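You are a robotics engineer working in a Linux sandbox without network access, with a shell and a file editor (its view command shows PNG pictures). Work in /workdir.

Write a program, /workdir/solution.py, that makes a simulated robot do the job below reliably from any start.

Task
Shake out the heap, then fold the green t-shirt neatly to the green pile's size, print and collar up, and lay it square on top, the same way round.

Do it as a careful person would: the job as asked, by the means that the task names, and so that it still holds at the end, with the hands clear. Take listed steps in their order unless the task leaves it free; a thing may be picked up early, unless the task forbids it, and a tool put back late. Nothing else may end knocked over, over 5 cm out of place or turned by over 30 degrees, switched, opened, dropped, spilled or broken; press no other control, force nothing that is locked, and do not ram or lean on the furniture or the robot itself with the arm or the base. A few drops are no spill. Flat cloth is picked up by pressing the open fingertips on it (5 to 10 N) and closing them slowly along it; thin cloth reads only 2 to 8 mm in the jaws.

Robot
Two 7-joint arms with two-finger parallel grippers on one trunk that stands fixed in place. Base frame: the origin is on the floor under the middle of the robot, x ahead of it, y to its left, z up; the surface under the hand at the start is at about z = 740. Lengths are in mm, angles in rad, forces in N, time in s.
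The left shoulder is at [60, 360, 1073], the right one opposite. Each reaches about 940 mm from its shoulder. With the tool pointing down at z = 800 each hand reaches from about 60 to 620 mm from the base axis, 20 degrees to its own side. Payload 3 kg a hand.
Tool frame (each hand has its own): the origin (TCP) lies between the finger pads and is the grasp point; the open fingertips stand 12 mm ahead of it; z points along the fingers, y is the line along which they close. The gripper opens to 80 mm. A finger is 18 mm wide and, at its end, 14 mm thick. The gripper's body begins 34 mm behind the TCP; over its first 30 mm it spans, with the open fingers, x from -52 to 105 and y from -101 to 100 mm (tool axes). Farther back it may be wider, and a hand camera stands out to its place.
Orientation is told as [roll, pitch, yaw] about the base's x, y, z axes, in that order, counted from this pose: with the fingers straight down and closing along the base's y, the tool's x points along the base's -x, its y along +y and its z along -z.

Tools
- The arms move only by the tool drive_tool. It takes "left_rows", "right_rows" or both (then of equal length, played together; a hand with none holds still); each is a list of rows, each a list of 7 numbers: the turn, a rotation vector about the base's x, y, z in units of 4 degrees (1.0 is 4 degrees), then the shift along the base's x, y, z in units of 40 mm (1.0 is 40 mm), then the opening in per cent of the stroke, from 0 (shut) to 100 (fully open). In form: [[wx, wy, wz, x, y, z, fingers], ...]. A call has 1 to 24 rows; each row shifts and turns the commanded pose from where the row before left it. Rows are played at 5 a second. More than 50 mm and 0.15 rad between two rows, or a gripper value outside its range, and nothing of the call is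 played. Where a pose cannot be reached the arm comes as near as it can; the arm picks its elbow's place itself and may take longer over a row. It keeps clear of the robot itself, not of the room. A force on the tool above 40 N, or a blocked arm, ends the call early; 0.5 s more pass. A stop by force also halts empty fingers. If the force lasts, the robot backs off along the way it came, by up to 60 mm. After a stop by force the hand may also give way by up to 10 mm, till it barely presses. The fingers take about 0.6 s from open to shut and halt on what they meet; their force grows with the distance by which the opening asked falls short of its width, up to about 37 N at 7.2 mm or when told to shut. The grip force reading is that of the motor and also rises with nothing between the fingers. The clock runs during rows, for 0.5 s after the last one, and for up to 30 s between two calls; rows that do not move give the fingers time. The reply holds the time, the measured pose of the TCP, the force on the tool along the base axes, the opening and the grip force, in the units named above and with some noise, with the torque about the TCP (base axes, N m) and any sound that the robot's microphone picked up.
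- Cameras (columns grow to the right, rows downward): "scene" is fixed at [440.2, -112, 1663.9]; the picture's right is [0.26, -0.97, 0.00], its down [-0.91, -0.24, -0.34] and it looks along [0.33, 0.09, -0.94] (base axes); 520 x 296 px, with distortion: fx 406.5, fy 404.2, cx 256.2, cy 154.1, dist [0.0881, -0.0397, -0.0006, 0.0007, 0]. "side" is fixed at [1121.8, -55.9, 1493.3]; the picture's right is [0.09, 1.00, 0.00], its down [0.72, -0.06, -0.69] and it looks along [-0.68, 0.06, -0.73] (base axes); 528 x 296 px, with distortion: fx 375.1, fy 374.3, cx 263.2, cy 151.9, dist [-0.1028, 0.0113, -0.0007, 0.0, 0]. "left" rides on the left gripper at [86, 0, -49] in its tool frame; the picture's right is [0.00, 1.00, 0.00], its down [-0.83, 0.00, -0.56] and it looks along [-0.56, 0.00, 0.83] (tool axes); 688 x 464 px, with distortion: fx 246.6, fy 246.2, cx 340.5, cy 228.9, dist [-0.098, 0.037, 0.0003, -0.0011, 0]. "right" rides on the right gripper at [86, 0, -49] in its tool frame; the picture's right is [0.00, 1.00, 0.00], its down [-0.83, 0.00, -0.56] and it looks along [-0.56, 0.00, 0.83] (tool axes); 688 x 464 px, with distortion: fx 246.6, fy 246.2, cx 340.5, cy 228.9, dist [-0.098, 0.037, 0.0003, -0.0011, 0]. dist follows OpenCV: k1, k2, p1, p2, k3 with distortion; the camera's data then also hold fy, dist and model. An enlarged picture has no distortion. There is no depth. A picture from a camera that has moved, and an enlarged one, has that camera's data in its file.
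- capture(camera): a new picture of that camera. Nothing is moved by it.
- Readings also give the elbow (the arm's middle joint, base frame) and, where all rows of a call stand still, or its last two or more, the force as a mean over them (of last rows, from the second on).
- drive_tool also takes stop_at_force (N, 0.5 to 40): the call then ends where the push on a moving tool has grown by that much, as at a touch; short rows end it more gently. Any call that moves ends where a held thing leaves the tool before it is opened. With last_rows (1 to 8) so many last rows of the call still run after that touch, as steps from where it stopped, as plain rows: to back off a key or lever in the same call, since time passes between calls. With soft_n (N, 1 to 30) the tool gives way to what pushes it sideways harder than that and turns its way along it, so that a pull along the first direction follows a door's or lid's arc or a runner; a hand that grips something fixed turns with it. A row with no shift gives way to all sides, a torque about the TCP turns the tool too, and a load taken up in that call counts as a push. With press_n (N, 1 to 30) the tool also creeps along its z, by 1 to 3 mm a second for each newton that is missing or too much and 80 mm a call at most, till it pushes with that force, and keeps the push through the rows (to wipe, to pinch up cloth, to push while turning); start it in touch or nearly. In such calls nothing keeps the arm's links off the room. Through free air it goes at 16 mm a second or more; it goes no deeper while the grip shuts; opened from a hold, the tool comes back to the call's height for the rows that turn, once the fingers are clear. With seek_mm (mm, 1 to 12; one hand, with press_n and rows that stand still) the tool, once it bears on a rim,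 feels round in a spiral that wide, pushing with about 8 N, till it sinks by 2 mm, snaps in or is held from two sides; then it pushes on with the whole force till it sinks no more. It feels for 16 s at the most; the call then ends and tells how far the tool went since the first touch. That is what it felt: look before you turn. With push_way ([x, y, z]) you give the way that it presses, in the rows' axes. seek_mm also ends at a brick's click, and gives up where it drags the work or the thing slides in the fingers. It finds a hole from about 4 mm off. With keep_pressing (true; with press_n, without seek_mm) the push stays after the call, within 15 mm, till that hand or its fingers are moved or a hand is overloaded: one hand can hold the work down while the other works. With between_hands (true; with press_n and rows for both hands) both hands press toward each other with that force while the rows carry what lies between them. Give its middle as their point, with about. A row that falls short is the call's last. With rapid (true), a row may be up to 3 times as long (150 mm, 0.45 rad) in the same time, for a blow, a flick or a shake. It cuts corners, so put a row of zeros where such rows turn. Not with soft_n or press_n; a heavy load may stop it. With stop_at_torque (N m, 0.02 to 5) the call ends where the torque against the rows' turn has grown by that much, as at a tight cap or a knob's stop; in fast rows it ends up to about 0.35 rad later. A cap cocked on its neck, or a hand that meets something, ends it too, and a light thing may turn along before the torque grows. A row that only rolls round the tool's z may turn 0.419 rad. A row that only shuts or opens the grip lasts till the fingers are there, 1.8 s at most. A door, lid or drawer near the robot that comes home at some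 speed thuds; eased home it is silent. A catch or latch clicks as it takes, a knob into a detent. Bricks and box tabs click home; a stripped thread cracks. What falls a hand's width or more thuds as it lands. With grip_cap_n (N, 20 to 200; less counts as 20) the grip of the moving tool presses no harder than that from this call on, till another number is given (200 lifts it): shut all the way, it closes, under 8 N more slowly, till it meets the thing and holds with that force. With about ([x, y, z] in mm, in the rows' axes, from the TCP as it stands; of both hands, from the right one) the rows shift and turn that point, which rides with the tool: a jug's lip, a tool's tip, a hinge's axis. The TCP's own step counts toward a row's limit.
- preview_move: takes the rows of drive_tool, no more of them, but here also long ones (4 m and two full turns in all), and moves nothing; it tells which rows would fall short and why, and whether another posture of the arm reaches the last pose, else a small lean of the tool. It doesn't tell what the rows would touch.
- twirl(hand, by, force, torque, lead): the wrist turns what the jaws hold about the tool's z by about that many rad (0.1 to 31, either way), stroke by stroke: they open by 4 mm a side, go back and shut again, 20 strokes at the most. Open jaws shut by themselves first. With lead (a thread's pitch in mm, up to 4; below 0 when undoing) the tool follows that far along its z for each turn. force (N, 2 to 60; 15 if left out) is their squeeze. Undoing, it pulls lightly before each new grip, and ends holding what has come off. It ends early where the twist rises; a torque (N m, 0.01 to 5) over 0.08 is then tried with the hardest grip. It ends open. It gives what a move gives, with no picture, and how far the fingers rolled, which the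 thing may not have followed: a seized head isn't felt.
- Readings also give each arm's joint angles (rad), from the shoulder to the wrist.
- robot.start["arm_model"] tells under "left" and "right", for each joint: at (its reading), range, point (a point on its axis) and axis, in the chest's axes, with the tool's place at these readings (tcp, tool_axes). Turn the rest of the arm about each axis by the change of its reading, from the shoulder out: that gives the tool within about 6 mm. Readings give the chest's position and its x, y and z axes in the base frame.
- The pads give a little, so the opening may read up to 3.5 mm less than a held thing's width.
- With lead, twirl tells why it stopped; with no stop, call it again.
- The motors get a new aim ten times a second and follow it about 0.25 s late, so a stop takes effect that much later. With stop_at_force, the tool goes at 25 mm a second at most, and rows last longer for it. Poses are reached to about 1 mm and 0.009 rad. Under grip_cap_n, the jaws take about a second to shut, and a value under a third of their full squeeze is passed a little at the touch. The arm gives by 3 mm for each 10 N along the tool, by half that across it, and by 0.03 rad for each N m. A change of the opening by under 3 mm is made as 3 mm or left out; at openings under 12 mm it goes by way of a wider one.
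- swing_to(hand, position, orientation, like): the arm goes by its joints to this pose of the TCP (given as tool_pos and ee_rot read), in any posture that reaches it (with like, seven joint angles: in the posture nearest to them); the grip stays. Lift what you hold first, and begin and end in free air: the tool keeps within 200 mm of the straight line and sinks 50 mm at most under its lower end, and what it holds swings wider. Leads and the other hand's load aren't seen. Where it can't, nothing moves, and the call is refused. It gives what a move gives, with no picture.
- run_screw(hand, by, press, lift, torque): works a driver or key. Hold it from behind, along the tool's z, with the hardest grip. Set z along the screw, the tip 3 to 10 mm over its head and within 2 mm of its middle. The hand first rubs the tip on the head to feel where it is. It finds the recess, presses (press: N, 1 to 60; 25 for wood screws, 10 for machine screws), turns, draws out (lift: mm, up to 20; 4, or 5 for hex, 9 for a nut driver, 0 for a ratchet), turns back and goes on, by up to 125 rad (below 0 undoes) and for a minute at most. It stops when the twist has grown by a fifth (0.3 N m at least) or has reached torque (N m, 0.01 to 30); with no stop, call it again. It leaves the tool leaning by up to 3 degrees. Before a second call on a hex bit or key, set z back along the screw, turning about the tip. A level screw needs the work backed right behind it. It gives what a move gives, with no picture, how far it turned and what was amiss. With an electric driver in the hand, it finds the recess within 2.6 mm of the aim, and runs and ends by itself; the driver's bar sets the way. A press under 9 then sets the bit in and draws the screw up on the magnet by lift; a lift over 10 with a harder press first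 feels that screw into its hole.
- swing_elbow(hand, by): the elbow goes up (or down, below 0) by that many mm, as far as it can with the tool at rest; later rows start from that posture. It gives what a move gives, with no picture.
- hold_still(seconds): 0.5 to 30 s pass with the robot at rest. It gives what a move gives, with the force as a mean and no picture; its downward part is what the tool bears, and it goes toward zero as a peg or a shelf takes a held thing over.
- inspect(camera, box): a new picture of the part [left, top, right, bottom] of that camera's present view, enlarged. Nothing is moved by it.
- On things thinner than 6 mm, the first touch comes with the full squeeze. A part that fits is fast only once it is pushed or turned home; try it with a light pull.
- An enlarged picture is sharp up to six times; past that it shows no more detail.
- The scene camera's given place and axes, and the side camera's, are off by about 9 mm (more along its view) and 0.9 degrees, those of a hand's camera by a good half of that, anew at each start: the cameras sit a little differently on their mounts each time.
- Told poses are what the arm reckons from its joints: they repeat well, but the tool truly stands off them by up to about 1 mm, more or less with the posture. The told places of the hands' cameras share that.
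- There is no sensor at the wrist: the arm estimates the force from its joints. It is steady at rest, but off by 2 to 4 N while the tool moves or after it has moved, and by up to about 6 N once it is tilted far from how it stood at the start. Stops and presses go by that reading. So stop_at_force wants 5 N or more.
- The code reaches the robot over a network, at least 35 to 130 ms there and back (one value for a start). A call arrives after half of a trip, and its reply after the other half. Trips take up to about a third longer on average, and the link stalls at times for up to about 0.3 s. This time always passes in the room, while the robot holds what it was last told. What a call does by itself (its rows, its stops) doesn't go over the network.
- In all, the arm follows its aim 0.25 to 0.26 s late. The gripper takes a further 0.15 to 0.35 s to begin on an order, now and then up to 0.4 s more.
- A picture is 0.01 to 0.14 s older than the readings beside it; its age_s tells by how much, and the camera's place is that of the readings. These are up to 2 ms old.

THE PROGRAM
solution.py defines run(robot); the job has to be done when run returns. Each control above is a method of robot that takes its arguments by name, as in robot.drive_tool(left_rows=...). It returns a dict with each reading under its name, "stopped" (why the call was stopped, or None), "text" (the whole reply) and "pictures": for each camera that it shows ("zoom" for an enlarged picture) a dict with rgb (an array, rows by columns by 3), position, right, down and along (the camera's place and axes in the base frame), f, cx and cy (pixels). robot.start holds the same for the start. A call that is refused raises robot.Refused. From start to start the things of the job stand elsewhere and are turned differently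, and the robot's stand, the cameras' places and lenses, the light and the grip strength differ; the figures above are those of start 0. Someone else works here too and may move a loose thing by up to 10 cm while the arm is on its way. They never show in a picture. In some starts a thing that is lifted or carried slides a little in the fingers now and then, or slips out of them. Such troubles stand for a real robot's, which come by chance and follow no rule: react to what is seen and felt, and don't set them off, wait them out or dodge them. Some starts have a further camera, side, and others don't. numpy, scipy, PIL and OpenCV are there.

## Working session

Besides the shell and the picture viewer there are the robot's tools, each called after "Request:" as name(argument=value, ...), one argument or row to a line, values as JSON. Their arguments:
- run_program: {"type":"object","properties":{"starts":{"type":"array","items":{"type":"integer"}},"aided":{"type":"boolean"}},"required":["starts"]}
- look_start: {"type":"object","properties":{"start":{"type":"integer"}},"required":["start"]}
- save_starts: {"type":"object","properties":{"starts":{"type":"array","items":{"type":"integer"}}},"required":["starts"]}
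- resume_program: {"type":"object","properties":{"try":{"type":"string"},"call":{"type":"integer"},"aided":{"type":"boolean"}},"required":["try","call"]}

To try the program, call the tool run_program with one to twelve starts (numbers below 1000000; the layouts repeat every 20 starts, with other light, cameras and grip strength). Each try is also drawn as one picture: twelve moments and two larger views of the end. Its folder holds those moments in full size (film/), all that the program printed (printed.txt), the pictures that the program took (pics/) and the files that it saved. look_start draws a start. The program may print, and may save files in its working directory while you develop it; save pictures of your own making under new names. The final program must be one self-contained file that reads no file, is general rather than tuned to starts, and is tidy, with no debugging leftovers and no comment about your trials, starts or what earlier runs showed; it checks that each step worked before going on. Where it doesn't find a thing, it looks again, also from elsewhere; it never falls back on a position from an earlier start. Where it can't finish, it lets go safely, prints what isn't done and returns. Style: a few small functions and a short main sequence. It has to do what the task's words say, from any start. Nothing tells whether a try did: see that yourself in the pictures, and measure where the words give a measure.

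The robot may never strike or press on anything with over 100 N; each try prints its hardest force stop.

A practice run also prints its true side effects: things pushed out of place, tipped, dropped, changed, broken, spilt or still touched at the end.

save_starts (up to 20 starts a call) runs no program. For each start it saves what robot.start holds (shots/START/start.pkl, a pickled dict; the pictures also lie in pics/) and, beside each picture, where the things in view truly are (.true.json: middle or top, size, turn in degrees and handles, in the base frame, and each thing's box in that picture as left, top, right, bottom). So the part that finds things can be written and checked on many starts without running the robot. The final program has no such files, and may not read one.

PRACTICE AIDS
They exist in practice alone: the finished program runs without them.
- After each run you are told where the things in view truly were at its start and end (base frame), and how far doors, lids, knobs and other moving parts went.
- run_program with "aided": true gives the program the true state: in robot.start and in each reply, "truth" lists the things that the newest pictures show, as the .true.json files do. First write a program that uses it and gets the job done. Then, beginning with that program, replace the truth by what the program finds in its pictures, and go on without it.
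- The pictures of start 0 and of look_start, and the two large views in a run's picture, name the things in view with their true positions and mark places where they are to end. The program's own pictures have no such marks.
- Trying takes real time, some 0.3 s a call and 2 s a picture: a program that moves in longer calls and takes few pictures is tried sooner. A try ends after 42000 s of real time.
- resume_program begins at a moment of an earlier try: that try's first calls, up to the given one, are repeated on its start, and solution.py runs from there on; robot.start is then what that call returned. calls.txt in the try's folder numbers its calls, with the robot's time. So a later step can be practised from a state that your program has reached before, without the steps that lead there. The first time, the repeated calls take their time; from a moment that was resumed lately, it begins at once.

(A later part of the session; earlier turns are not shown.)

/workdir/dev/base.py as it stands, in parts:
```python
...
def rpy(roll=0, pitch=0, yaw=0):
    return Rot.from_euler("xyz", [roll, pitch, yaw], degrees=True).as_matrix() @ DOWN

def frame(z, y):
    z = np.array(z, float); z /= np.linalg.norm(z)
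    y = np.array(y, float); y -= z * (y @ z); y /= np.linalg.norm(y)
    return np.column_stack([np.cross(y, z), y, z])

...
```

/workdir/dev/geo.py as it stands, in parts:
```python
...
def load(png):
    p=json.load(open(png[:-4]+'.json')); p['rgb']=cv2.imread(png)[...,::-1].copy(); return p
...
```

Request:
run_program(
  starts=[1],
  aided=true,
)

```text
start 1: the program ran to its end; ended at 19 s after 14 calls; force stops 0; side effects: staff tee is still touched; picture: runs/003_start1/film.png
truly, at the start (base frame, mm): green t-shirt middle [698.0, -233.0, 784.0], its own corners (two of the hem, then the upper outer ends) [[792.0, -225.0, 743.0], [688.0, -251.0, 742.0], [779.0, -108.0, 752.0], [767.0, -292.0, 741.0]], the middle of its top edge [589.0, -201.0, 744.0], 12% lying open; folded green t-shirt middle [781.0, 319.0, 769.0], turned -96.0 degrees; folded green t-shirt middle [785.0, 306.0, 749.0], turned -98.0 degrees
truly, at the end (base frame, mm): green t-shirt middle [448.0, -122.0, 1231.0], its own corners (two of the hem, then the upper outer ends) [[541.0, -70.0, 1151.0], [453.0, -128.0, 1216.0], [423.0, -73.0, 1078.0], [524.0, -153.0, 1023.0]], the middle of its top edge [415.0, -166.0, 1055.0], 9% lying open; folded green t-shirt middle [781.0, 319.0, 769.0], turned -96.0 degrees; folded green t-shirt middle [785.0, 306.0, 749.0], turned -98.0 degrees
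-0.2, 0.8, -0.1]
down t=4.1 wall=12 l: [449.4, 300.6, 1200.1] [0. 0. 0.] w=80.0 F=[-0.2, 0.4, -0.1] r: [689.7, -239.9, 820.5] [0. 0. 0.] w=80.0 F=[-0.4, 0.7, 1.6]
time: 9.2
left_tool_pos: [449.6, 300.6, 1200.0]
left_ee_rot: [0.0, 0.0, 0.0]
left_contact_force: [0.0, 0.1, -0.1]
left_mean force: [-0.07, 0.13, -0.11]
left_moment: [0.06, -0.1, -0.14]
left_width: 80.0
left_grip_force: 0.0
left_joint angles: [0.127, -0.522, 0.019, 2.257, 0.01, 1.408, 0.141]
left_elbow: [-26.0, 369.1, 1388.0]
right_tool_pos: [689.7, -240.0, 819.7]
right_ee_rot: [0.001, -0.002, 0.0]
right_contact_force: [1.6, 1.1, 0.4]
right_mean force: [0.65, 0.78, 0.08]
right_moment: [-0.28, 0.04, 0.14]
right_width: 9.7
right_grip_force: 24.5
right_joint angles: [0.159, 0.628, 0.031, 1.855, -0.028, 0.656, 0.206]
right_elbow: [309.1, -318.0, 1279.9]
right joints allow a turn about the tool's z of: [2.443, -4.363]
chest position: [-0.1, 0.1, 1072.9]
chest axes: [[1.0, 0.0, 0.0], [0.0, 1.0, 0.0], [0.0, 0.0, 1.0]]
shut t=9.2 wall=80 l: [449.6, 300.6, 1200.0] [0. 0. 0.] w=80.0 F=[0.0, 0.1, -0.1] r: [689.7, -240.0, 819.7] [ 0. -0.  0.] w=9.7 F=[1.6, 1.1, 0.4]
snap t=9.2 wall=83 l: [449.6, 300.6, 1200.0] [0. 0. 0.] w=80.0 F=[0.0, 0.1, -0.1] r: [689.7, -240.0, 819.7] [ 0. -0.  0.] w=9.7 F=[1.6, 1.1, 0.4]
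up t=12.7 wall=128 l: [449.7, 300.4, 1199.9] [0. 0. 0.] w=80.0 F=[-0.1, 0.3, -0.1] r: [619.0, -150.0, 1351.0] [0. 0. 0.] w=9.4 F=[0.3, 0.5, -1.1]
{'centre': [634.0, -161.0, 1196.0], 'corners': [[760.0, -152.0, 1116.0], [678.0, -67.0, 1218.0], [537.0, -178.0, 1326.0], [631.0, -272.0, 1027.0]], 'top_z': 1383.0, 'own_corners': [[726.0, -111.0, 1119.0], [639.0, -157.0, 1180.0], [614.0, -105.0, 1042.0], [710.0, -187.0, 990.0]], 'lies_open': 0.09, 'neck': [594.0, -212.0, 1020.0]}
stopped: stopped in row 11 (left hand): the arm was blocked; the commanded pose is now the measured one
gap t=15.6 wall=167 l: [566.6, 336.4, 1122.6] [-10.  51.  42.] w=80.0 F=[-2.5, 0.9, -2.0] r: [432.5, -110.7, 1388.4] [0. 0. 0.] w=9.4 F=[0.1, 1.2, 0.7]
{'centre': [453.0, -123.0, 1232.0], 'corners': [[580.0, -114.0, 1153.0], [481.0, -32.0, 1249.0], [354.0, -139.0, 1361.0], [451.0, -234.0, 1063.0]], 'top_z': 1421.0, 'own_corners': [[563.0, -89.0, 1158.0], [456.0, -126.0, 1218.0], [436.0, -76.0, 1079.0], [530.0, -151.0, 1026.0]], 'lies_open': 0.09, 'neck': [430.0, -170.0, 1057.0]}
held t=19.3 wall=214 l: [567.0, 336.4, 1122.8] [-10.  51.  43.] w=80.0 F=[-2.3, 1.4, -1.6] r: [434.3, -111.0, 1388.2] [ 0. -0.  0.] w=9.4 F=[0.7, 1.0, 0.0]
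```

```bash
cd /workdir; ls -R runs/003_start1; head -40 runs/003_start1/printed.txt; cat runs/003_start1/calls.txt
```

```text
runs/003_start1:
calls.txt
film
film.png
pics
printed.txt
solution.py

runs/003_start1/film:
00_0s.png
01_0s.png
02_9s.png
03_9s.png
04_9s.png
05_13s.png
06_13s.png
07_16s.png
08_16s.png
09_16s.png
10_19s.png
11_19s.png

runs/003_start1/pics:
000_left.json
000_left.png
000_right.json
000_right.png
000_scene.json
000_scene.png
000_side.json
000_side.png
005_right.json
005_right.png
006_side.json
006_side.png
008_side.json
008_side.png
009_left.json
009_left.png
010_scene.json
010_scene.png
012_side.json
012_side.png
013_left.json
013_left.png
014_scene.json
014_scene.png
/workdir/runs/003_start1 ['.link', 'solution.py', 'printed.txt', 'pics']
[{'name': 'green t-shirt', 'centre': [698.0, -233.0, 784.0], 'corners': [[788.0, -304.0, 743.0], [764.0, -88.0, 747.0], [590.0, -161.0, 750.0], [635.0, -308.0, 802.0]], 'top_z': 884.0, 'own_corners': [[792.0, -225.0, 743.0], [688.0, -251.0, 742.0], [779.0, -108.0, 752.0], [767.0, -292.0, 741.0]], 'lies_open': 0.12, 'neck': [589.0, -201.0, 744.0]}, {'name': 'folded green t-shirt', 'centre': [781.0, 319.0, 769.0], 'size': [286.0, 372.0, 20.0], 'yaw': -96.0, 'tilt': 0, 'foot_top_z': [760.0, 779.0]}, {'name': 'folded green t-shirt', 'centre': [785.0, 306.0, 749.0], 'size': [286.0, 372.0, 20.0], 'yaw': -98.0, 'tilt': 0, 'foot_top_z': [736.0, 762.0]}]
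time: 2.1
left_tool_pos: [449.5, 300.1, 1199.9]
left_ee_rot: [-0.002, -0.002, 0.002]
left_contact_force: [0.0, 0.3, 0.1]
left_moment: [0.05, -0.07, -0.1]
left_width: 80.0
left_grip_force: 0.0
left_joint angles: [0.127, -0.524, 0.019, 2.257, 0.01, 1.405, 0.143]
left_elbow: [-26.0, 369.1, 1388.0]
right_tool_pos: [689.8, -240.0, 950.3]
right_ee_rot: [0.0, 0.0, 0.0]
right_contact_force: [-0.2, 0.8, -0.1]
right_moment: [-0.11, -0.08, 0.02]
right_width: 80.0
right_grip_force: 0.1
right_joint angles: [0.154, 0.407, 0.038, 1.833, -0.019, 0.902, 0.199]
right_elbow: [258.0, -326.0, 1330.9]
left joints allow a turn about the tool's z of: [4.887, -2.967]
right joints allow a turn about the tool's z of: [2.443, -4.363]
chest position: [-0.2, 0.1, 1072.9]
chest axes: [[1.0, 0.0002, 0.0], [-0.0002, 1.0, 0.0], [0.0, 0.0, 1.0]]
['stopped', 'text', 'time', 'left_tool_pos', 'left_ee_rot', 'left_contact_force', 'left_moment', 'left_width', 'left_grip_force', 'left_joint angles', 'left_elbow', 'right_tool_pos', 'right_ee_rot', 'right_contact_force', 'right_moment', 'right_width', 'right_grip_force', 'right_joint angles', 'right_elbow', "left joints allow a turn about the tool's z of", "right joints allow a turn about the tool's z of", 'chest position', 'chest axes', 'truth', 'pictures'] []
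above t=2.1 wall=1 l: [449.5, 300.1, 1199.9] [-0. -0.  0.] w=80.0 F=[0.0, 0.3, 0.1] r: [689.8, -240.0, 950.3] [0. 0. 0.] w=80.0 F=[-0.2, 0.8, -0.1]
down t=4.1 wall=12 l: [449.4, 300.6, 1200.1] [0. 0. 0.] w=80.0 F=[-0.2, 0.4, -0.1] r: [689.7, -239.9, 820.5] [0. 0. 0.] w=80.0 F=[-0.4, 0.7, 1.6]
time: 9.2
left_tool_pos: [449.6, 300.6, 1200.0]
left_ee_rot: [0.0, 0.0, 0.0]
left_contact_force: [0.0, 0.1, -0.1]
left_mean force: [-0.07, 0.13, -0.11]
left_moment: [0.06, -0.1, -0.14]
left_width: 80.0
left_grip_force: 0.0
left_joint angles: [0.127, -0.522, 0.019, 2.257, 0.01, 1.408, 0.141]
left_elbow: [-26.0, 369.1, 1388.0]
right_tool_pos: [689.7, -240.0, 819.7]
right_ee_rot: [0.001, -0.002, 0.0]
right_contact_force: [1.6, 1.1, 0.4]
right_mean force: [0.65, 0.78, 0.08]
1 2.1 s drive_tool
2 4.1 s drive_tool
3 9.2 s drive_tool
4 9.3 s capture
5 9.3 s capture
6 12.7 s drive_tool
7 12.7 s capture
8 12.8 s capture
9 12.9 s capture
10 15.6 s drive_tool
11 15.6 s capture
12 15.7 s capture
13 15.7 s capture
14 19.3 s hold_still
```

View /workdir/runs/003_start1/film.png

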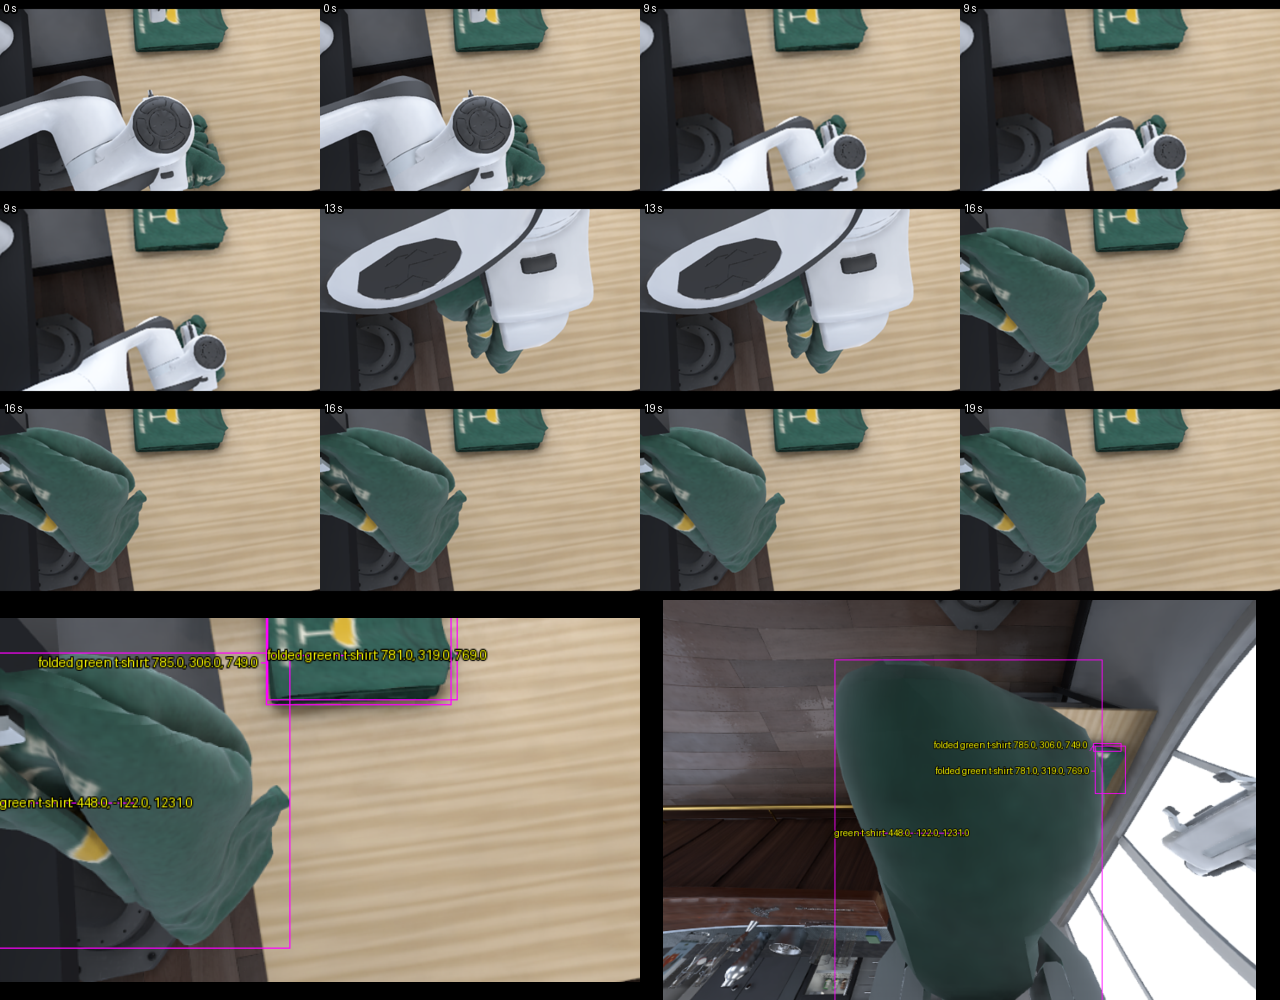

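```bash
cd /workdir; cat > dev/m.py <<'E'
import sys, cv2, numpy as np, glob, os
# m.py out cols width files...
out,cols,w=sys.argv[1],int(sys.argv[2]),int(sys.argv[3])
ims=[]
fs=sys.argv[4:]
raw=[cv2.imread(f) for f in fs]
h=int(max(im.shape[0]*w/im.shape[1] for im in raw))
for f,im in zip(fs,raw):
    s=w/im.shape[1]
    im=cv2.resize(im,(w,int(im.shape[0]*s)),interpolation=cv2.INTER_AREA if s<1 else cv2.INTER_CUBIC)
    c=np.zeros((h,w,3),np.uint8); c[:im.shape[0]]=im
    cv2.putText(c,f.split('/')[1][:16]+' '+os.path.basename(f)[:-4] if f.startswith('runs') else os.path.basename(f),(3,14),0,0.45,(0,0,255),1)
    ims.append(c)
while len(ims)%cols: ims.append(np.zeros_like(ims[0]))
cv2.imwrite(out,np.vstack([np.hstack(ims[i:i+cols]) for i in range(0,len(ims),cols)]))
E
cd /workdir; python3 dev/m.py dev/v.png 2 700 runs/003_start1/pics/{005_right,008_side,012_side,013_left}.png
```

```text
(no output)
```

View /workdir/dev/v.png

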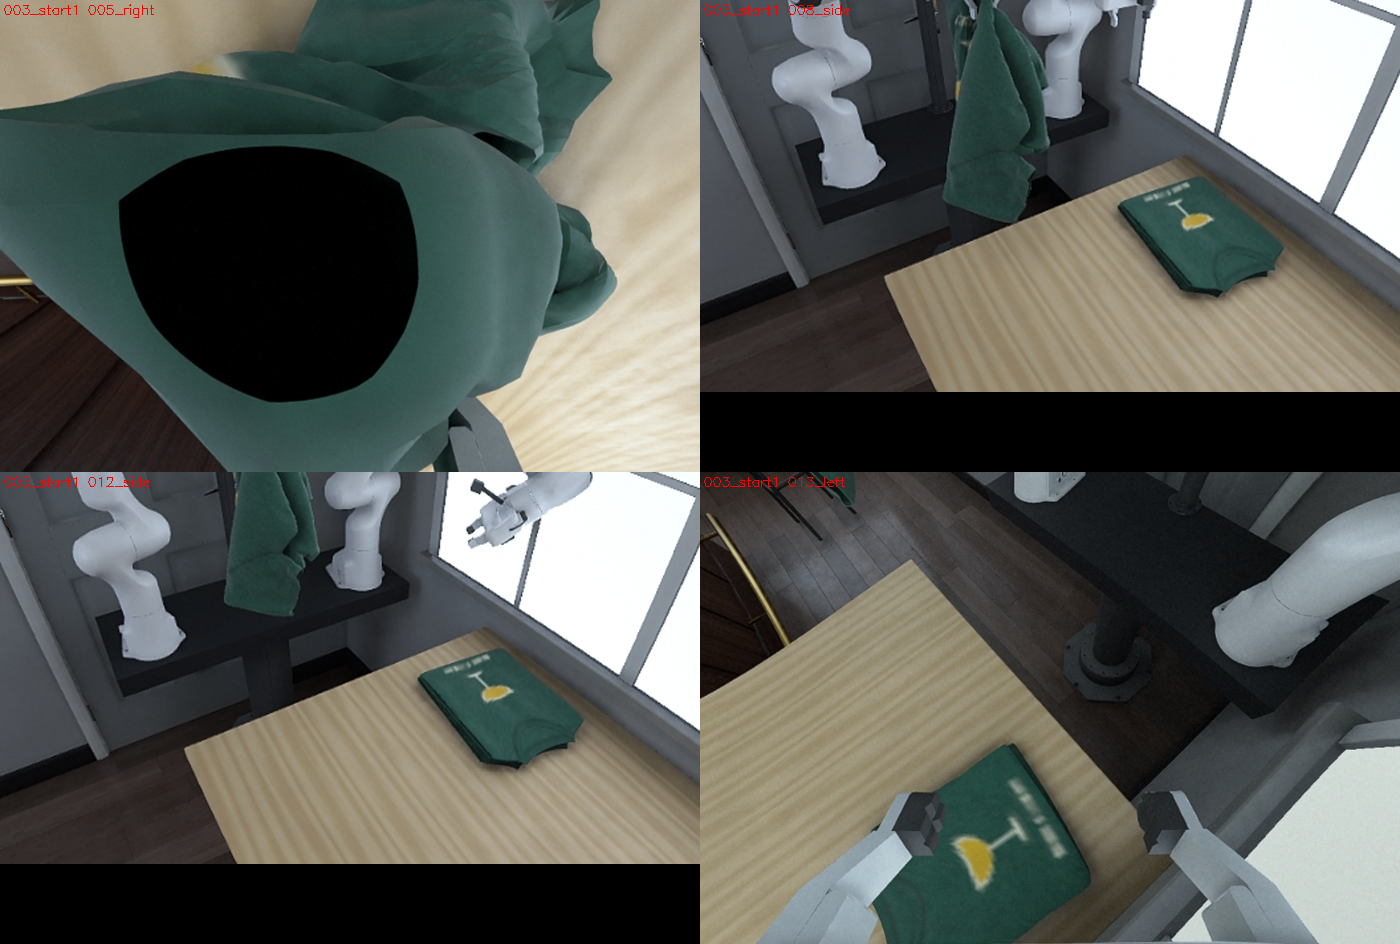

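```bash
cd /workdir; cat > dev/kin.py <<'E'
import pickle, numpy as np
from scipy.spatial.transform import Rotation as Rot
from scipy.optimize import least_squares
import sys; sys.path.insert(0,'/workdir/dev')
from base import rpy, frame
S=pickle.load(open('/workdir/shots/0/start.pkl','rb'))
M=S['arm_model']; CH=np.array([0,0,1073.])
def rod(a,t):
    K=np.array([[0,-a[2],a[1]],[a[2],0,-a[0]],[-a[1],a[0],0]])
    return np.eye(3)+np.sin(t)*K+(1-np.cos(t))*K@K
def fk(h,q):
    m=M[h]; R=np.eye(3); t=CH.copy(); pts=[]; axs=[]
    for a,p,q0,qi in zip(m['axis'],m['point'],m['at'],q):
        a=np.array(a);a=a/np.linalg.norm(a);p=np.array(p)
        pts.append(R@p+t); axs.append(R@a)
        Ri=rod(a,qi-q0)
        t=t+R@(p-Ri@p); R=R@Ri
    return R@np.array(m['tcp'])+t, R@np.array(m['tool_axes']).T, np.array(pts), np.array(axs)
def ik(h,p,R,q0=None,it=60):
    m=M[h]; lo,hi=np.array(m['range']).T
    q=np.array(m['at'] if q0 is None else q0,float)
    for _ in range(it):
        P,Q,pts,ax=fk(h,q)
        e=np.r_[(np.array(p)-P)/300,Rot.from_matrix(R@Q.T).as_rotvec()]
        if np.abs(e).max()<1e-3: break
        J=np.vstack([np.cross(ax,P-pts).T/300,ax.T])
        free=np.ones(7,bool)
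        for _ in range(3):
            Jf=J*free
            dq=Jf.T@np.linalg.solve(Jf@Jf.T+1e-3*np.eye(6),e)
            bad=((q<=lo+1e-6)&(dq<0))|((q>=hi-1e-6)&(dq>0))
            if not bad.any(): break
            free&=~bad
        dq*=min(1,0.3/np.abs(dq).max())
        q=np.clip(q+dq,lo,hi)
    P,Q,pts,ax=fk(h,q)
    return q,np.linalg.norm(P-p),np.degrees(Rot.from_matrix(R@Q.T).magnitude()),pts
def track(h,poses,q0=None,show=True):
    q=np.array(M[h]['at'] if q0 is None else q0)
    for p,R in poses:
        P,Q,_,_=fk(h,q); w=Rot.from_matrix(R@Q.T).as_rotvec(); worst=0; ym=-1e9
        for s in np.linspace(0,1,13)[1:]:
            q,e,a,pts=ik(h,P+(np.array(p)-P)*s,Rot.from_rotvec(w*s).as_matrix()@Q,q,25)
            worst=max(worst,e); ym=max(ym,pts[:,1].max())
        if show: print(h,np.round(p),'err %.0f/%.0f worst %.0f'%(e,a,worst),'q',np.round(q,2),'elbow',np.round(pts[3]),'wrist',np.round(pts[4]),'ymax %.0f'%ym)
    return q
if __name__=='__main__':
    print(fk('left',[0.127, -0.524, 0.019, 2.257, 0.01, 1.405, 0.143])[:1])
    track('left',[([450,300,1200],rpy()),([566.6, 336.4, 1122.6],rpy(-10,51,42))])
    for h,sg in (('left',1),('right',-1)):
        sh=np.array([60,360*sg,0])
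        for z,tilt in [(850,90),(850,70),(850,50),(1000,90),(1200,90),(1400,90),(1600,90),(1750,90),(1500,45),(1600,60)]:
            p=np.array([480,-50,z]); d=(p-sh)*[1,1,0]; d=d/np.linalg.norm(d)
            t=np.radians(tilt)
            R=frame(d*np.sin(t)+[0,0,-np.cos(t)],np.cross([0,0,1],d))
            print(z,tilt,end=' '); track(h,[(p,R)])
E
python3 dev/kin.py
```

```text
(array([ 449.87986034,  300.60932254, 1200.54188395]),)
left [ 450  300 1200] err 0/0 worst 0 q [ 0.1  -0.52  0.04  2.26  0.02  1.41  0.13] elbow [ -26.  365. 1388.] wrist [ 363.  312. 1407.] ymax 376
left [ 567.  336. 1123.] err 0/0 worst 0 q [-0.06  0.23 -0.16  1.7   0.62  1.91  0.58] elbow [ 211.  383. 1362.] wrist [ 589.  469. 1303.] ymax 469
850 90 left [480 -50 850] err 47/23 worst 114 q [-0.74  1.73  1.09  2.39 -0.53 -0.58 -1.39] elbow [336. 512. 986.] wrist [349. 136. 875.] ymax 570
850 70 left [480 -50 850] err 89/19 worst 89 q [ 0.69  0.4   0.04  2.42 -0.11 -0.58  0.06] elbow [ 211.  230. 1332.] wrist [358.  94. 994.] ymax 373
850 50 left [480 -50 850] err 21/5 worst 21 q [ 0.59  0.51  0.23  2.42  0.16 -0.58 -0.2 ] elbow [ 237.  220. 1309.] wrist [325.  76. 954.] ymax 360
1000 90 left [ 480  -50 1000] err 34/13 worst 34 q [ 2.43  1.73 -1.53  2.44  2.86  0.76 -1.21] elbow [-123.   94. 1020.] wrist [ 261.   13. 1044.] ymax 370
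1200 90 left [ 480  -50 1200] err 28/12 worst 28 q [ 0.58 -0.13  0.16  2.49 -0.08 -0.58  0.08] elbow [  85.  328. 1397.] wrist [ 332.  108. 1184.] ymax 427
1400 90 left [ 480  -50 1400] err 0/0 worst 0 q [ 1.06 -0.27 -0.2   2.27  0.21 -0.44 -0.25] elbow [  71.  374. 1399.] wrist [ 317.   79. 1315.] ymax 438
1600 90 left [ 480  -50 1600] err 0/0 worst 0 q [ 0.51 -0.25  0.25  1.73  0.27  0.09 -0.21] elbow [  49.  343. 1399.] wrist [ 319.   82. 1514.] ymax 410
1750 90 left [ 480  -50 1750] err 0/0 worst 0 q [ 0.39  0.07  0.42  0.92 -0.07  0.58  0.03] elbow [ 138.  291. 1383.] wrist [ 334.   97. 1662.] ymax 396
1500 45 left [ 480  -50 1500] err 0/0 worst 0 q [ 0.38 -0.17  0.33  1.44  0.09  1.07 -0.05] elbow [  73.  326. 1398.] wrist [ 328.   93. 1584.] ymax 389
1600 60 left [ 480  -50 1600] err 0/0 worst 0 q [ 0.38 -0.12  0.34  1.27  0.08  0.94 -0.04] elbow [  85.  320. 1396.] wrist [ 318.  104. 1627.] ymax 392
850 90 right [480 -50 850] err 56/22 worst 95 q [ 2.39  1.73 -0.98  2.62  0.61 -0.58  1.48] elbow [-117. -103.  978.] wrist [ 260. -155.  880.] ymax -43
850 70 right [480 -50 850] err 86/22 worst 86 q [ 0.72  0.28 -0.11  2.61 -0.07 -0.58  0.07] elbow [ 190. -257. 1354.] wrist [ 340. -162. 1004.] ymax -75
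850 50 right [480 -50 850] err 33/8 worst 33 q [ 0.78  0.36 -0.17  2.62 -0.1  -0.58  0.11] elbow [ 203. -238. 1340.] wrist [ 333. -172.  975.] ymax -83
1000 90 right [ 480  -50 1000] err 64/42 worst 64 q [-0.81 -0.36  1.46  2.91 -0.15 -0.58  0.43] elbow [  49. -229. 1372.] wrist [ 269. -217. 1047.] ymax -112
1200 90 right [ 480  -50 1200] err 2/15 worst 7 q [ 0.71 -0.32 -0.05  2.73  0.08 -0.58 -0.08] elbow [  48. -376. 1399.] wrist [ 295. -176. 1168.] ymax -107
1400 90 right [ 480  -50 1400] err 0/0 worst 0 q [ 0.74 -0.47 -0.05  2.45  0.16 -0.42 -0.17] elbow [  12. -410. 1392.] wrist [ 305. -161. 1313.] ymax -109
1600 90 right [ 480  -50 1600] err 0/0 worst 0 q [ 0.51 -0.44  0.12  1.91  0.22  0.1  -0.17] elbow [   2. -381. 1394.] wrist [ 304. -161. 1513.] ymax -109
1750 90 right [ 480  -50 1750] err 0/0 worst 0 q [ 0.35 -0.19  0.23  1.23  0.12  0.53 -0.06] elbow [  72. -336. 1398.] wrist [ 310. -168. 1662.] ymax -110
1500 45 right [ 480  -50 1500] err 0/0 worst 0 q [ 0.35 -0.36  0.2   1.64  0.13  1.07 -0.08] elbow [  19. -357. 1397.] wrist [ 308. -168. 1584.] ymax -92
1600 60 right [ 480  -50 1600] err 0/0 worst 0 q [ 0.35 -0.33  0.2   1.48  0.14  0.94 -0.08] elbow [  31. -354. 1398.] wrist [ 296. -177. 1627.] ymax -101
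```

Request:
run_program(
  starts=[1,2,4,7],
  aided=true,
)

```text
start 1: the program ran to its end; ended at 20 s after 12 calls; force stops 0; side effects: staff tee is still touched; picture: runs/004_start1/film.png
truly, at the start (base frame, mm): green t-shirt middle [698.0, -233.0, 784.0], its own corners (two of the hem, then the upper outer ends) [[792.0, -225.0, 743.0], [688.0, -251.0, 742.0], [779.0, -108.0, 752.0], [767.0, -292.0, 741.0]], the middle of its top edge [589.0, -201.0, 744.0], 12% lying open; folded green t-shirt middle [781.0, 319.0, 769.0], turned -96.0 degrees; folded green t-shirt middle [785.0, 306.0, 749.0], turned -98.0 degrees
truly, at the end (base frame, mm): green t-shirt middle [546.0, -204.0, 1222.0], its own corners (two of the hem, then the upper outer ends) [[553.0, -288.0, 872.0], [539.0, -143.0, 1090.0], [554.0, -202.0, 1660.0], [523.0, -150.0, 952.0]], the middle of its top edge [618.0, -214.0, 1288.0], 7% lying open
{'centre': [698.0, -233.0, 784.0], 'corners': [[788.0, -304.0, 743.0], [764.0, -88.0, 747.0], [590.0, -161.0, 750.0], [635.0, -308.0, 802.0]], 'top_z': 884.0, 'own_corners': [[792.0, -225.0, 743.0], [688.0, -251.0, 742.0], [779.0, -108.0, 752.0], [767.0, -292.0, 741.0]], 'lies_open': 0.12, 'neck': [589.0, -201.0, 744.0]}
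view t=2.6 wall=1 l: [519.5, 219.6, 1350.9] [  0. -45. -65.] w=80.0 F=[-1.1, -0.2, 0.1] r: [650.0, -200.4, 979.5] [0. 0. 0.] w=80.0 F=[-0.6, 0.0, 0.3]
   q l [0.323, -0.485, -0.182, 2.054, 0.607, 1.154, -1.129] el [-7.0, 398.1, 1390.1] r [0.199, 0.284, 0.068, 1.937, -0.024, 0.923, 0.281] el [223.2, -320.9, 1353.0]
pressed t=7.4 wall=25 l: [519.6, 219.9, 1350.5] [  0. -45. -65.] w=80.0 F=[-1.4, 0.6, -0.4] r: [769.7, -113.2, 754.0] [-0. -0. -0.] w=60.0 F=[-1.1, -0.1, 6.0]
shut t=9.6 wall=49 l: [519.6, 219.9, 1350.5] [  0. -45. -65.] w=80.0 F=[-1.5, 0.7, -0.9] r: [770.5, -113.3, 753.7] [ 0. -1.  0.] w=4.1 F=[0.6, -0.1, 7.5]
up t=15.5 wall=108 l: [519.3, 220.0, 1350.2] [  0. -45. -65.] w=80.0 F=[-0.2, -0.2, -1.7] r: [560.7, -200.8, 1650.1] [ -0. -60.  20.] w=4.1 F=[1.0, -1.5, 1.3]
   q l [0.323, -0.487, -0.182, 2.058, 0.607, 1.152, -1.126] el [-7.0, 398.1, 1390.1] r [0.141, -0.182, 0.117, 1.175, 0.103, 1.1, -0.077] el [82.1, -347.1, 1399.0]
{'centre': [543.0, -200.0, 1224.0], 'corners': [[646.0, -234.0, 1362.0], [564.0, -110.0, 1046.0], [451.0, -228.0, 1041.0], [546.0, -294.0, 911.0]], 'top_z': 1667.0, 'own_corners': [[544.0, -289.0, 881.0], [541.0, -137.0, 1093.0], [554.0, -203.0, 1660.0], [520.0, -136.0, 958.0]], 'lies_open': 0.07, 'neck': [621.0, -211.0, 1290.0]}
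shaken t=20.0 wall=157 l: [519.1, 219.9, 1350.1] [  0. -45. -65.] w=80.0 F=[0.2, 1.4, 0.2] r: [560.3, -200.1, 1650.2] [ -1. -60.  21.] w=4.1 F=[1.3, -2.0, -0.3]
{'centre': [546.0, -204.0, 1222.0], 'corners': [[643.0, -208.0, 1214.0], [563.0, -116.0, 1041.0], [457.0, -233.0, 985.0], [567.0, -296.0, 883.0]], 'top_z': 1667.0, 'own_corners': [[553.0, -288.0, 872.0], [539.0, -143.0, 1091.0], [554.0, -202.0, 1660.0], [523.0, -150.0, 952.0]], 'lies_open': 0.07, 'neck': [619.0, -214.0, 1288.0]}

start 2: the program ran to its end; ended at 16 s after 11 calls; force stops 0; side effects: none; picture: runs/004_start2/film.png
truly, at the start (base frame, mm): green t-shirt middle [698.0, -233.0, 784.0], its own corners (two of the hem, then the upper outer ends) [[792.0, -225.0, 743.0], [688.0, -251.0, 742.0], [779.0, -108.0, 752.0], [767.0, -292.0, 741.0]], the middle of its top edge [589.0, -201.0, 744.0], 12% lying open; folded green t-shirt middle [768.0, 250.0, 769.0], turned -72.0 degrees; folded green t-shirt middle [772.0, 243.0, 749.0], turned -75.0 degrees
truly, at the end (base frame, mm): green t-shirt middle [698.0, -233.0, 783.0], its own corners (two of the hem, then the upper outer ends) [[792.0, -225.0, 743.0], [688.0, -251.0, 742.0], [778.0, -107.0, 752.0], [767.0, -292.0, 741.0]], the middle of its top edge [589.0, -201.0, 744.0], 12% lying open
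{'centre': [698.0, -233.0, 784.0], 'corners': [[788.0, -304.0, 743.0], [764.0, -88.0, 747.0], [590.0, -161.0, 750.0], [635.0, -308.0, 802.0]], 'top_z': 884.0, 'own_corners': [[792.0, -225.0, 743.0], [688.0, -251.0, 742.0], [779.0, -108.0, 752.0], [767.0, -292.0, 741.0]], 'lies_open': 0.12, 'neck': [589.0, -201.0, 744.0]}
view t=2.7 wall=1 l: [519.5, 219.7, 1350.4] [  0. -45. -65.] w=80.1 F=[1.3, -0.7, 0.1] r: [649.3, -200.2, 980.2] [ 0.  0. -0.] w=80.1 F=[0.2, -0.4, -0.3]
   q l [0.419, -0.494, -0.251, 2.058, 0.565, 1.134, -1.1] el [-4.0, 410.9, 1389.1] r [0.157, 0.284, 0.113, 1.937, -0.038, 0.925, 0.293] el [224.0, -324.0, 1353.0]
up t=11.5 wall=43 l: [519.9, 220.0, 1350.3] [  0. -45. -65.] w=80.1 F=[1.4, 0.1, 0.7] r: [560.5, -200.2, 1651.1] [  0. -60.  20.] w=0.0 F=[2.1, -1.0, -0.8]
   q l [0.419, -0.492, -0.253, 2.058, 0.565, 1.134, -1.101] el [-4.0, 410.9, 1389.1] r [0.113, -0.176, 0.14, 1.162, 0.108, 1.11, -0.075] el [84.0, -346.0, 1397.8]
{'centre': [698.0, -233.0, 783.0], 'corners': [[788.0, -304.0, 743.0], [764.0, -88.0, 747.0], [590.0, -161.0, 750.0], [634.0, -308.0, 799.0]], 'top_z': 877.0, 'own_corners': [[792.0, -225.0, 743.0], [688.0, -251.0, 742.0], [778.0, -107.0, 752.0], [767.0, -292.0, 741.0]], 'lies_open': 0.12, 'neck': [589.0, -201.0, 744.0]}
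shaken t=16.2 wall=47 l: [519.8, 220.1, 1350.3] [  0. -45. -65.] w=80.1 F=[1.0, 0.4, 0.4] r: [560.1, -200.3, 1650.9] [  0. -60.  20.] w=0.0 F=[1.9, -1.1, 0.1]
{'centre': [698.0, -233.0, 783.0], 'corners': [[788.0, -304.0, 743.0], [764.0, -88.0, 747.0], [590.0, -161.0, 750.0], [634.0, -308.0, 799.0]], 'top_z': 877.0, 'own_corners': [[792.0, -225.0, 743.0], [688.0, -251.0, 742.0], [778.0, -107.0, 752.0], [767.0, -292.0, 741.0]], 'lies_open': 0.12, 'neck': [589.0, -201.0, 744.0]}

start 4: the program ran to its end; ended at 23 s after 12 calls; force stops 0; side effects: staff tee is still touched; picture: runs/004_start4/film.png
truly, at the start (base frame, mm): green t-shirt middle [682.0, -188.0, 784.0], its own corners (two of the hem, then the upper outer ends) [[588.0, -195.0, 743.0], [692.0, -169.0, 742.0], [601.0, -313.0, 752.0], [613.0, -128.0, 741.0]], the middle of its top edge [791.0, -219.0, 744.0], 12% lying open; folded green t-shirt middle [788.0, 292.0, 769.0], turned -103.0 degrees; folded green t-shirt middle [789.0, 286.0, 749.0], turned -105.0 degrees
truly, at the end (base frame, mm): green t-shirt middle [584.0, -189.0, 1212.0], its own corners (two of the hem, then the upper outer ends) [[571.0, -197.0, 1640.0], [565.0, -275.0, 1232.0], [669.0, -177.0, 901.0], [525.0, -144.0, 1119.0]], the middle of its top edge [557.0, -160.0, 957.0], 8% lying open
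{'centre': [682.0, -188.0, 784.0], 'corners': [[790.0, -259.0, 750.0], [745.0, -112.0, 801.0], [592.0, -117.0, 743.0], [616.0, -332.0, 747.0]], 'top_z': 884.0, 'own_corners': [[588.0, -195.0, 743.0], [692.0, -169.0, 742.0], [601.0, -313.0, 752.0], [613.0, -128.0, 741.0]], 'lies_open': 0.12, 'neck': [791.0, -219.0, 744.0]}
stopped: stopped in row 10 (left hand): the arm was blocked (forearm on something outside); the commanded pose is now the measured one
view t=2.7 wall=2 l: [518.4, 215.2, 1324.4] [ -3. -41. -57.] w=80.1 F=[0.6, -1.1, -0.6] r: [644.6, -205.0, 987.4] [0. 0. 0.] w=80.1 F=[0.7, -1.1, -0.4]
   q l [0.567, -0.529, -0.332, 2.128, 0.407, 1.044, -0.906] el [-3.0, 432.1, 1385.0] r [0.159, 0.258, 0.108, 1.955, -0.035, 0.932, 0.283] el [216.0, -326.2, 1358.1]
pressed t=6.6 wall=32 l: [518.3, 214.9, 1324.1] [ -3. -41. -57.] w=80.1 F=[0.3, -1.4, -0.6] r: [588.7, -194.1, 759.5] [ 1. -0.  0.] w=40.0 F=[0.0, 1.1, 7.7]
shut t=12.2 wall=99 l: [518.4, 214.9, 1324.2] [ -3. -41. -57.] w=80.1 F=[0.3, -1.3, -0.5] r: [588.2, -194.6, 755.7] [ 0. -0.  0.] w=4.1 F=[0.1, 1.2, 7.2]
up t=17.7 wall=154 l: [518.5, 214.9, 1324.0] [ -3. -41. -57.] w=80.1 F=[0.3, -1.1, 0.0] r: [560.1, -200.3, 1649.8] [ -0. -60.  20.] w=3.9 F=[-1.0, 2.9, -0.8]
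   q l [0.567, -0.529, -0.33, 2.129, 0.407, 1.044, -0.904] el [-3.0, 432.1, 1385.0] r [0.129, -0.178, 0.129, 1.168, 0.101, 1.108, -0.073] el [83.0, -345.9, 1398.0]
{'centre': [588.0, -199.0, 1216.0], 'corners': [[697.0, -200.0, 928.0], [531.0, -89.0, 1117.0], [501.0, -254.0, 1225.0], [602.0, -283.0, 1146.0]], 'top_z': 1664.0, 'own_corners': [[570.0, -197.0, 1640.0], [537.0, -265.0, 1233.0], [684.0, -231.0, 907.0], [510.0, -185.0, 1124.0]], 'lies_open': 0.08, 'neck': [594.0, -163.0, 965.0]}
shaken t=22.4 wall=185 l: [518.8, 215.7, 1324.0] [ -3. -41. -57.] w=80.1 F=[0.0, -1.9, 0.1] r: [560.8, -200.0, 1649.6] [ -0. -60.  21.] w=3.9 F=[-0.9, 2.6, -1.2]
{'centre': [584.0, -189.0, 1212.0], 'corners': [[672.0, -166.0, 913.0], [574.0, -85.0, 1112.0], [511.0, -224.0, 1194.0], [594.0, -289.0, 1172.0]], 'top_z': 1662.0, 'own_corners': [[571.0, -197.0, 1640.0], [565.0, -275.0, 1232.0], [668.0, -176.0, 901.0], [525.0, -143.0, 1120.0]], 'lies_open': 0.07, 'neck': [557.0, -160.0, 958.0]}

start 7: the program ran to its end; ended at 19 s after 12 calls; force stops 0; side effects: staff tee is still touched; picture: runs/004_start7/film.png
truly, at the start (base frame, mm): green t-shirt middle [682.0, -188.0, 784.0], its own corners (two of the hem, then the upper outer ends) [[588.0, -195.0, 743.0], [692.0, -169.0, 742.0], [601.0, -313.0, 752.0], [613.0, -128.0, 741.0]], the middle of its top edge [791.0, -219.0, 744.0], 12% lying open; folded green t-shirt middle [809.0, 295.0, 769.0], turned -93.0 degrees; folded green t-shirt middle [814.0, 283.0, 749.0], turned -96.0 degrees
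truly, at the end (base frame, mm): green t-shirt middle [553.0, -201.0, 1400.0], its own corners (two of the hem, then the upper outer ends) [[542.0, -282.0, 1293.0], [553.0, -221.0, 1388.0], [624.0, -249.0, 1259.0], [475.0, -174.0, 1152.0]], the middle of its top edge [660.0, -209.0, 1237.0], 9% lying open
{'centre': [682.0, -188.0, 784.0], 'corners': [[790.0, -259.0, 750.0], [745.0, -112.0, 801.0], [592.0, -117.0, 743.0], [616.0, -332.0, 747.0]], 'top_z': 884.0, 'own_corners': [[588.0, -195.0, 743.0], [692.0, -169.0, 742.0], [601.0, -313.0, 752.0], [613.0, -128.0, 741.0]], 'lies_open': 0.12, 'neck': [791.0, -219.0, 744.0]}
view t=2.6 wall=1 l: [518.9, 220.0, 1349.9] [  1. -45. -65.] w=80.1 F=[1.1, 1.0, 1.2] r: [649.8, -200.0, 980.3] [0. 0. 0.] w=80.1 F=[-0.3, 0.3, -0.4]
   q l [0.398, -0.494, -0.236, 2.061, 0.569, 1.134, -1.107] el [-6.1, 408.9, 1389.1] r [0.15, 0.284, 0.122, 1.936, -0.042, 0.925, 0.291] el [224.1, -325.2, 1353.0]
pressed t=6.6 wall=43 l: [519.7, 220.2, 1350.0] [  0. -45. -65.] w=80.1 F=[-0.3, 0.7, 1.2] r: [787.6, -219.1, 761.3] [ 1. -0.  0.] w=39.8 F=[2.3, 1.6, 7.8]
shut t=8.8 wall=74 l: [519.7, 220.2, 1349.9] [  0. -45. -65.] w=80.1 F=[0.8, 0.3, 1.8] r: [787.0, -217.9, 759.7] [ 0. -0. -0.] w=3.4 F=[1.1, 1.7, 6.8]
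up t=14.1 wall=133 l: [519.8, 219.9, 1349.9] [  0. -45. -65.] w=80.1 F=[0.9, 0.8, 0.2] r: [560.2, -199.2, 1651.0] [  0. -60.  20.] w=3.1 F=[1.3, 2.0, -4.7]
   q l [0.398, -0.492, -0.236, 2.059, 0.571, 1.134, -1.105] el [-5.1, 407.9, 1388.9] r [0.094, -0.182, 0.157, 1.171, 0.113, 1.1, -0.075] el [81.9, -344.9, 1399.0]
{'centre': [554.0, -199.0, 1402.0], 'corners': [[679.0, -204.0, 1248.0], [552.0, -83.0, 1207.0], [425.0, -212.0, 1278.0], [575.0, -305.0, 1453.0]], 'top_z': 1654.0, 'own_corners': [[540.0, -282.0, 1298.0], [556.0, -220.0, 1390.0], [615.0, -253.0, 1260.0], [473.0, -163.0, 1158.0]], 'lies_open': 0.1, 'neck': [667.0, -219.0, 1250.0]}
shaken t=18.8 wall=181 l: [519.7, 220.0, 1350.0] [  0. -45. -65.] w=80.1 F=[0.9, 1.8, 0.7] r: [559.8, -199.3, 1650.6] [  0. -60.  20.] w=3.1 F=[2.6, 2.8, -2.8]
{'centre': [553.0, -201.0, 1400.0], 'corners': [[675.0, -189.0, 1228.0], [551.0, -88.0, 1200.0], [431.0, -222.0, 1276.0], [565.0, -304.0, 1450.0]], 'top_z': 1653.0, 'own_corners': [[543.0, -282.0, 1293.0], [553.0, -221.0, 1388.0], [624.0, -249.0, 1259.0], [475.0, -174.0, 1152.0]], 'lies_open': 0.09, 'neck': [660.0, -209.0, 1237.0]}
```

```bash
cat /tmp/load.txt | tr '\n' ' '
```

```text
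0.06 0.02 0.00 1/144 1266 002_start1 003_start1 004_start1 004_start2 004_start4 004_start7 0.04 0.01 0.00 2/144 1269 002_start1 003_start1 004_start1 004_start2 004_start4 004_start7 0.03 0.01 0.00 2/143 1272 002_start1 003_start1 004_start1 004_start2 004_start4 004_start7 0.02 0.01 0.00 2/140 1288 002_start1 003_start1 004_start1 004_start2 004_start4 004_start7 0.01 0.01 0.00 1/140 1291 002_start1 003_start1 004_start1 004_start2 004_start4 004_start7 0.01 0.01 0.00 1/139 1294 002_start1 003_start1 004_start1 004_start2 004_start4 004_start7 0.01 0.00 0.00 2/139 1297 002_start1 003_start1 004_start1 004_start2 004_start4 004_start7 0.00 0.00 0.00 1/140 1301 002_start1 003_start1 004_start1 004_start2 004_start4 004_start7 0.00 0.00 0.00 1/137 1304 002_start1 003_start1 004_start1 004_start2 004_start4 004_start7 0.00 0.00 0.00 1/131 1307 002_start1 003_start1 004_start1 004_start2 004_start4 004_start7 0.00 0.00 0.00 1/129 1334 002_start1 003_start1 004_start1 004_start2 004_start4 004_start7 
```

```bash
cd /workdir; ls runs/004_start1/pics/*.png; python3 dev/m.py dev/v.png 3 640 runs/004_start{1,4,7}/pics/012_left.png runs/004_start{1,4,7}/pics/013_side.png
```

```text
runs/004_start1/pics/000_left.png
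runs/004_start1/pics/000_right.png
runs/004_start1/pics/000_scene.png
runs/004_start1/pics/000_side.png
runs/004_start1/pics/010_left.png
runs/004_start1/pics/011_side.png
runs/004_start1/pics/014_left.png
runs/004_start1/pics/015_side.png[ WARN:0@0.009] global loadsave.cpp:275 findDecoder imread_('runs/004_start1/pics/012_left.png'): can't open/read file: check file path/integrity
[ WARN:0@0.009] global loadsave.cpp:275 findDecoder imread_('runs/004_start4/pics/012_left.png'): can't open/read file: check file path/integrity
[ WARN:0@0.009] global loadsave.cpp:275 findDecoder imread_('runs/004_start7/pics/012_left.png'): can't open/read file: check file path/integrity
[ WARN:0@0.009] global loadsave.cpp:275 findDecoder imread_('runs/004_start1/pics/013_side.png'): can't open/read file: check file path/integrity
[ WARN:0@0.009] global loadsave.cpp:275 findDecoder imread_('runs/004_start4/pics/013_side.png'): can't open/read file: check file path/integrity
[ WARN:0@0.009] global loadsave.cpp:275 findDecoder imread_('runs/004_start7/pics/013_side.png'): can't open/read file: check file path/integrity
Traceback (most recent call last):
  File "/workdir/dev/m.py", line 7, in <module>
    h=int(max(im.shape[0]*w/im.shape[1] for im in raw))
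          ~~~^^^^^^^^^^^^^^^^^^^^^^^^^^^^^^^^^^^^^^^^^
  File "/workdir/dev/m.py", line 7, in <genexpr>
    h=int(max(im.shape[0]*w/im.shape[1] for im in raw))
              ^^^^^^^^
AttributeError: 'NoneType' object has no attribute 'shape'
```

View /workdir/dev/v.png

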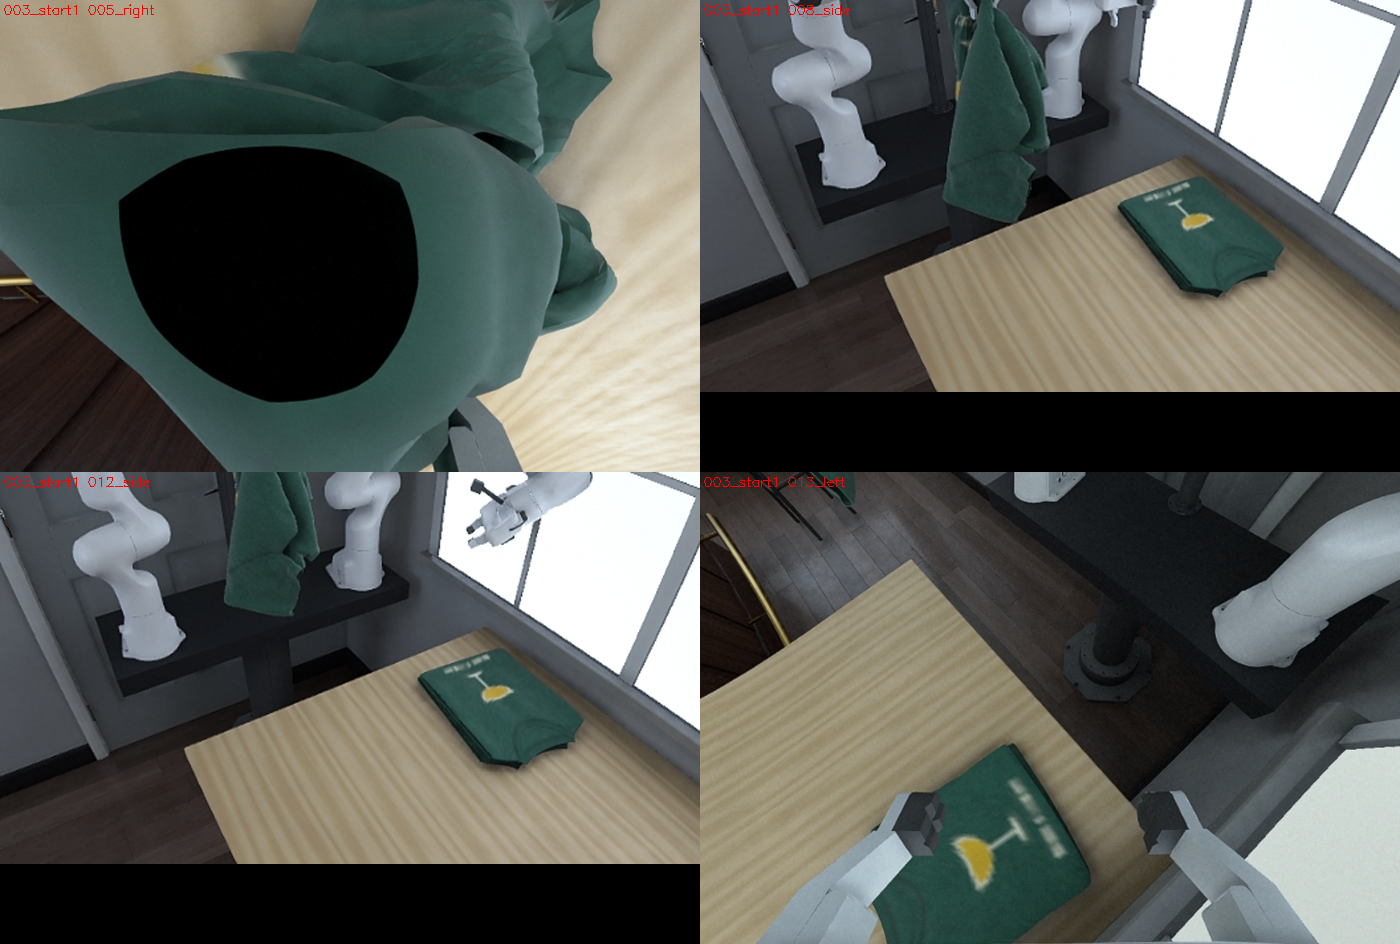

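```bash
cd /workdir; python3 dev/m.py dev/v.png 3 640 runs/004_start{1,4,7}/pics/014_left.png runs/004_start{1,4,7}/pics/015_side.png
```

```text
(no output)
```

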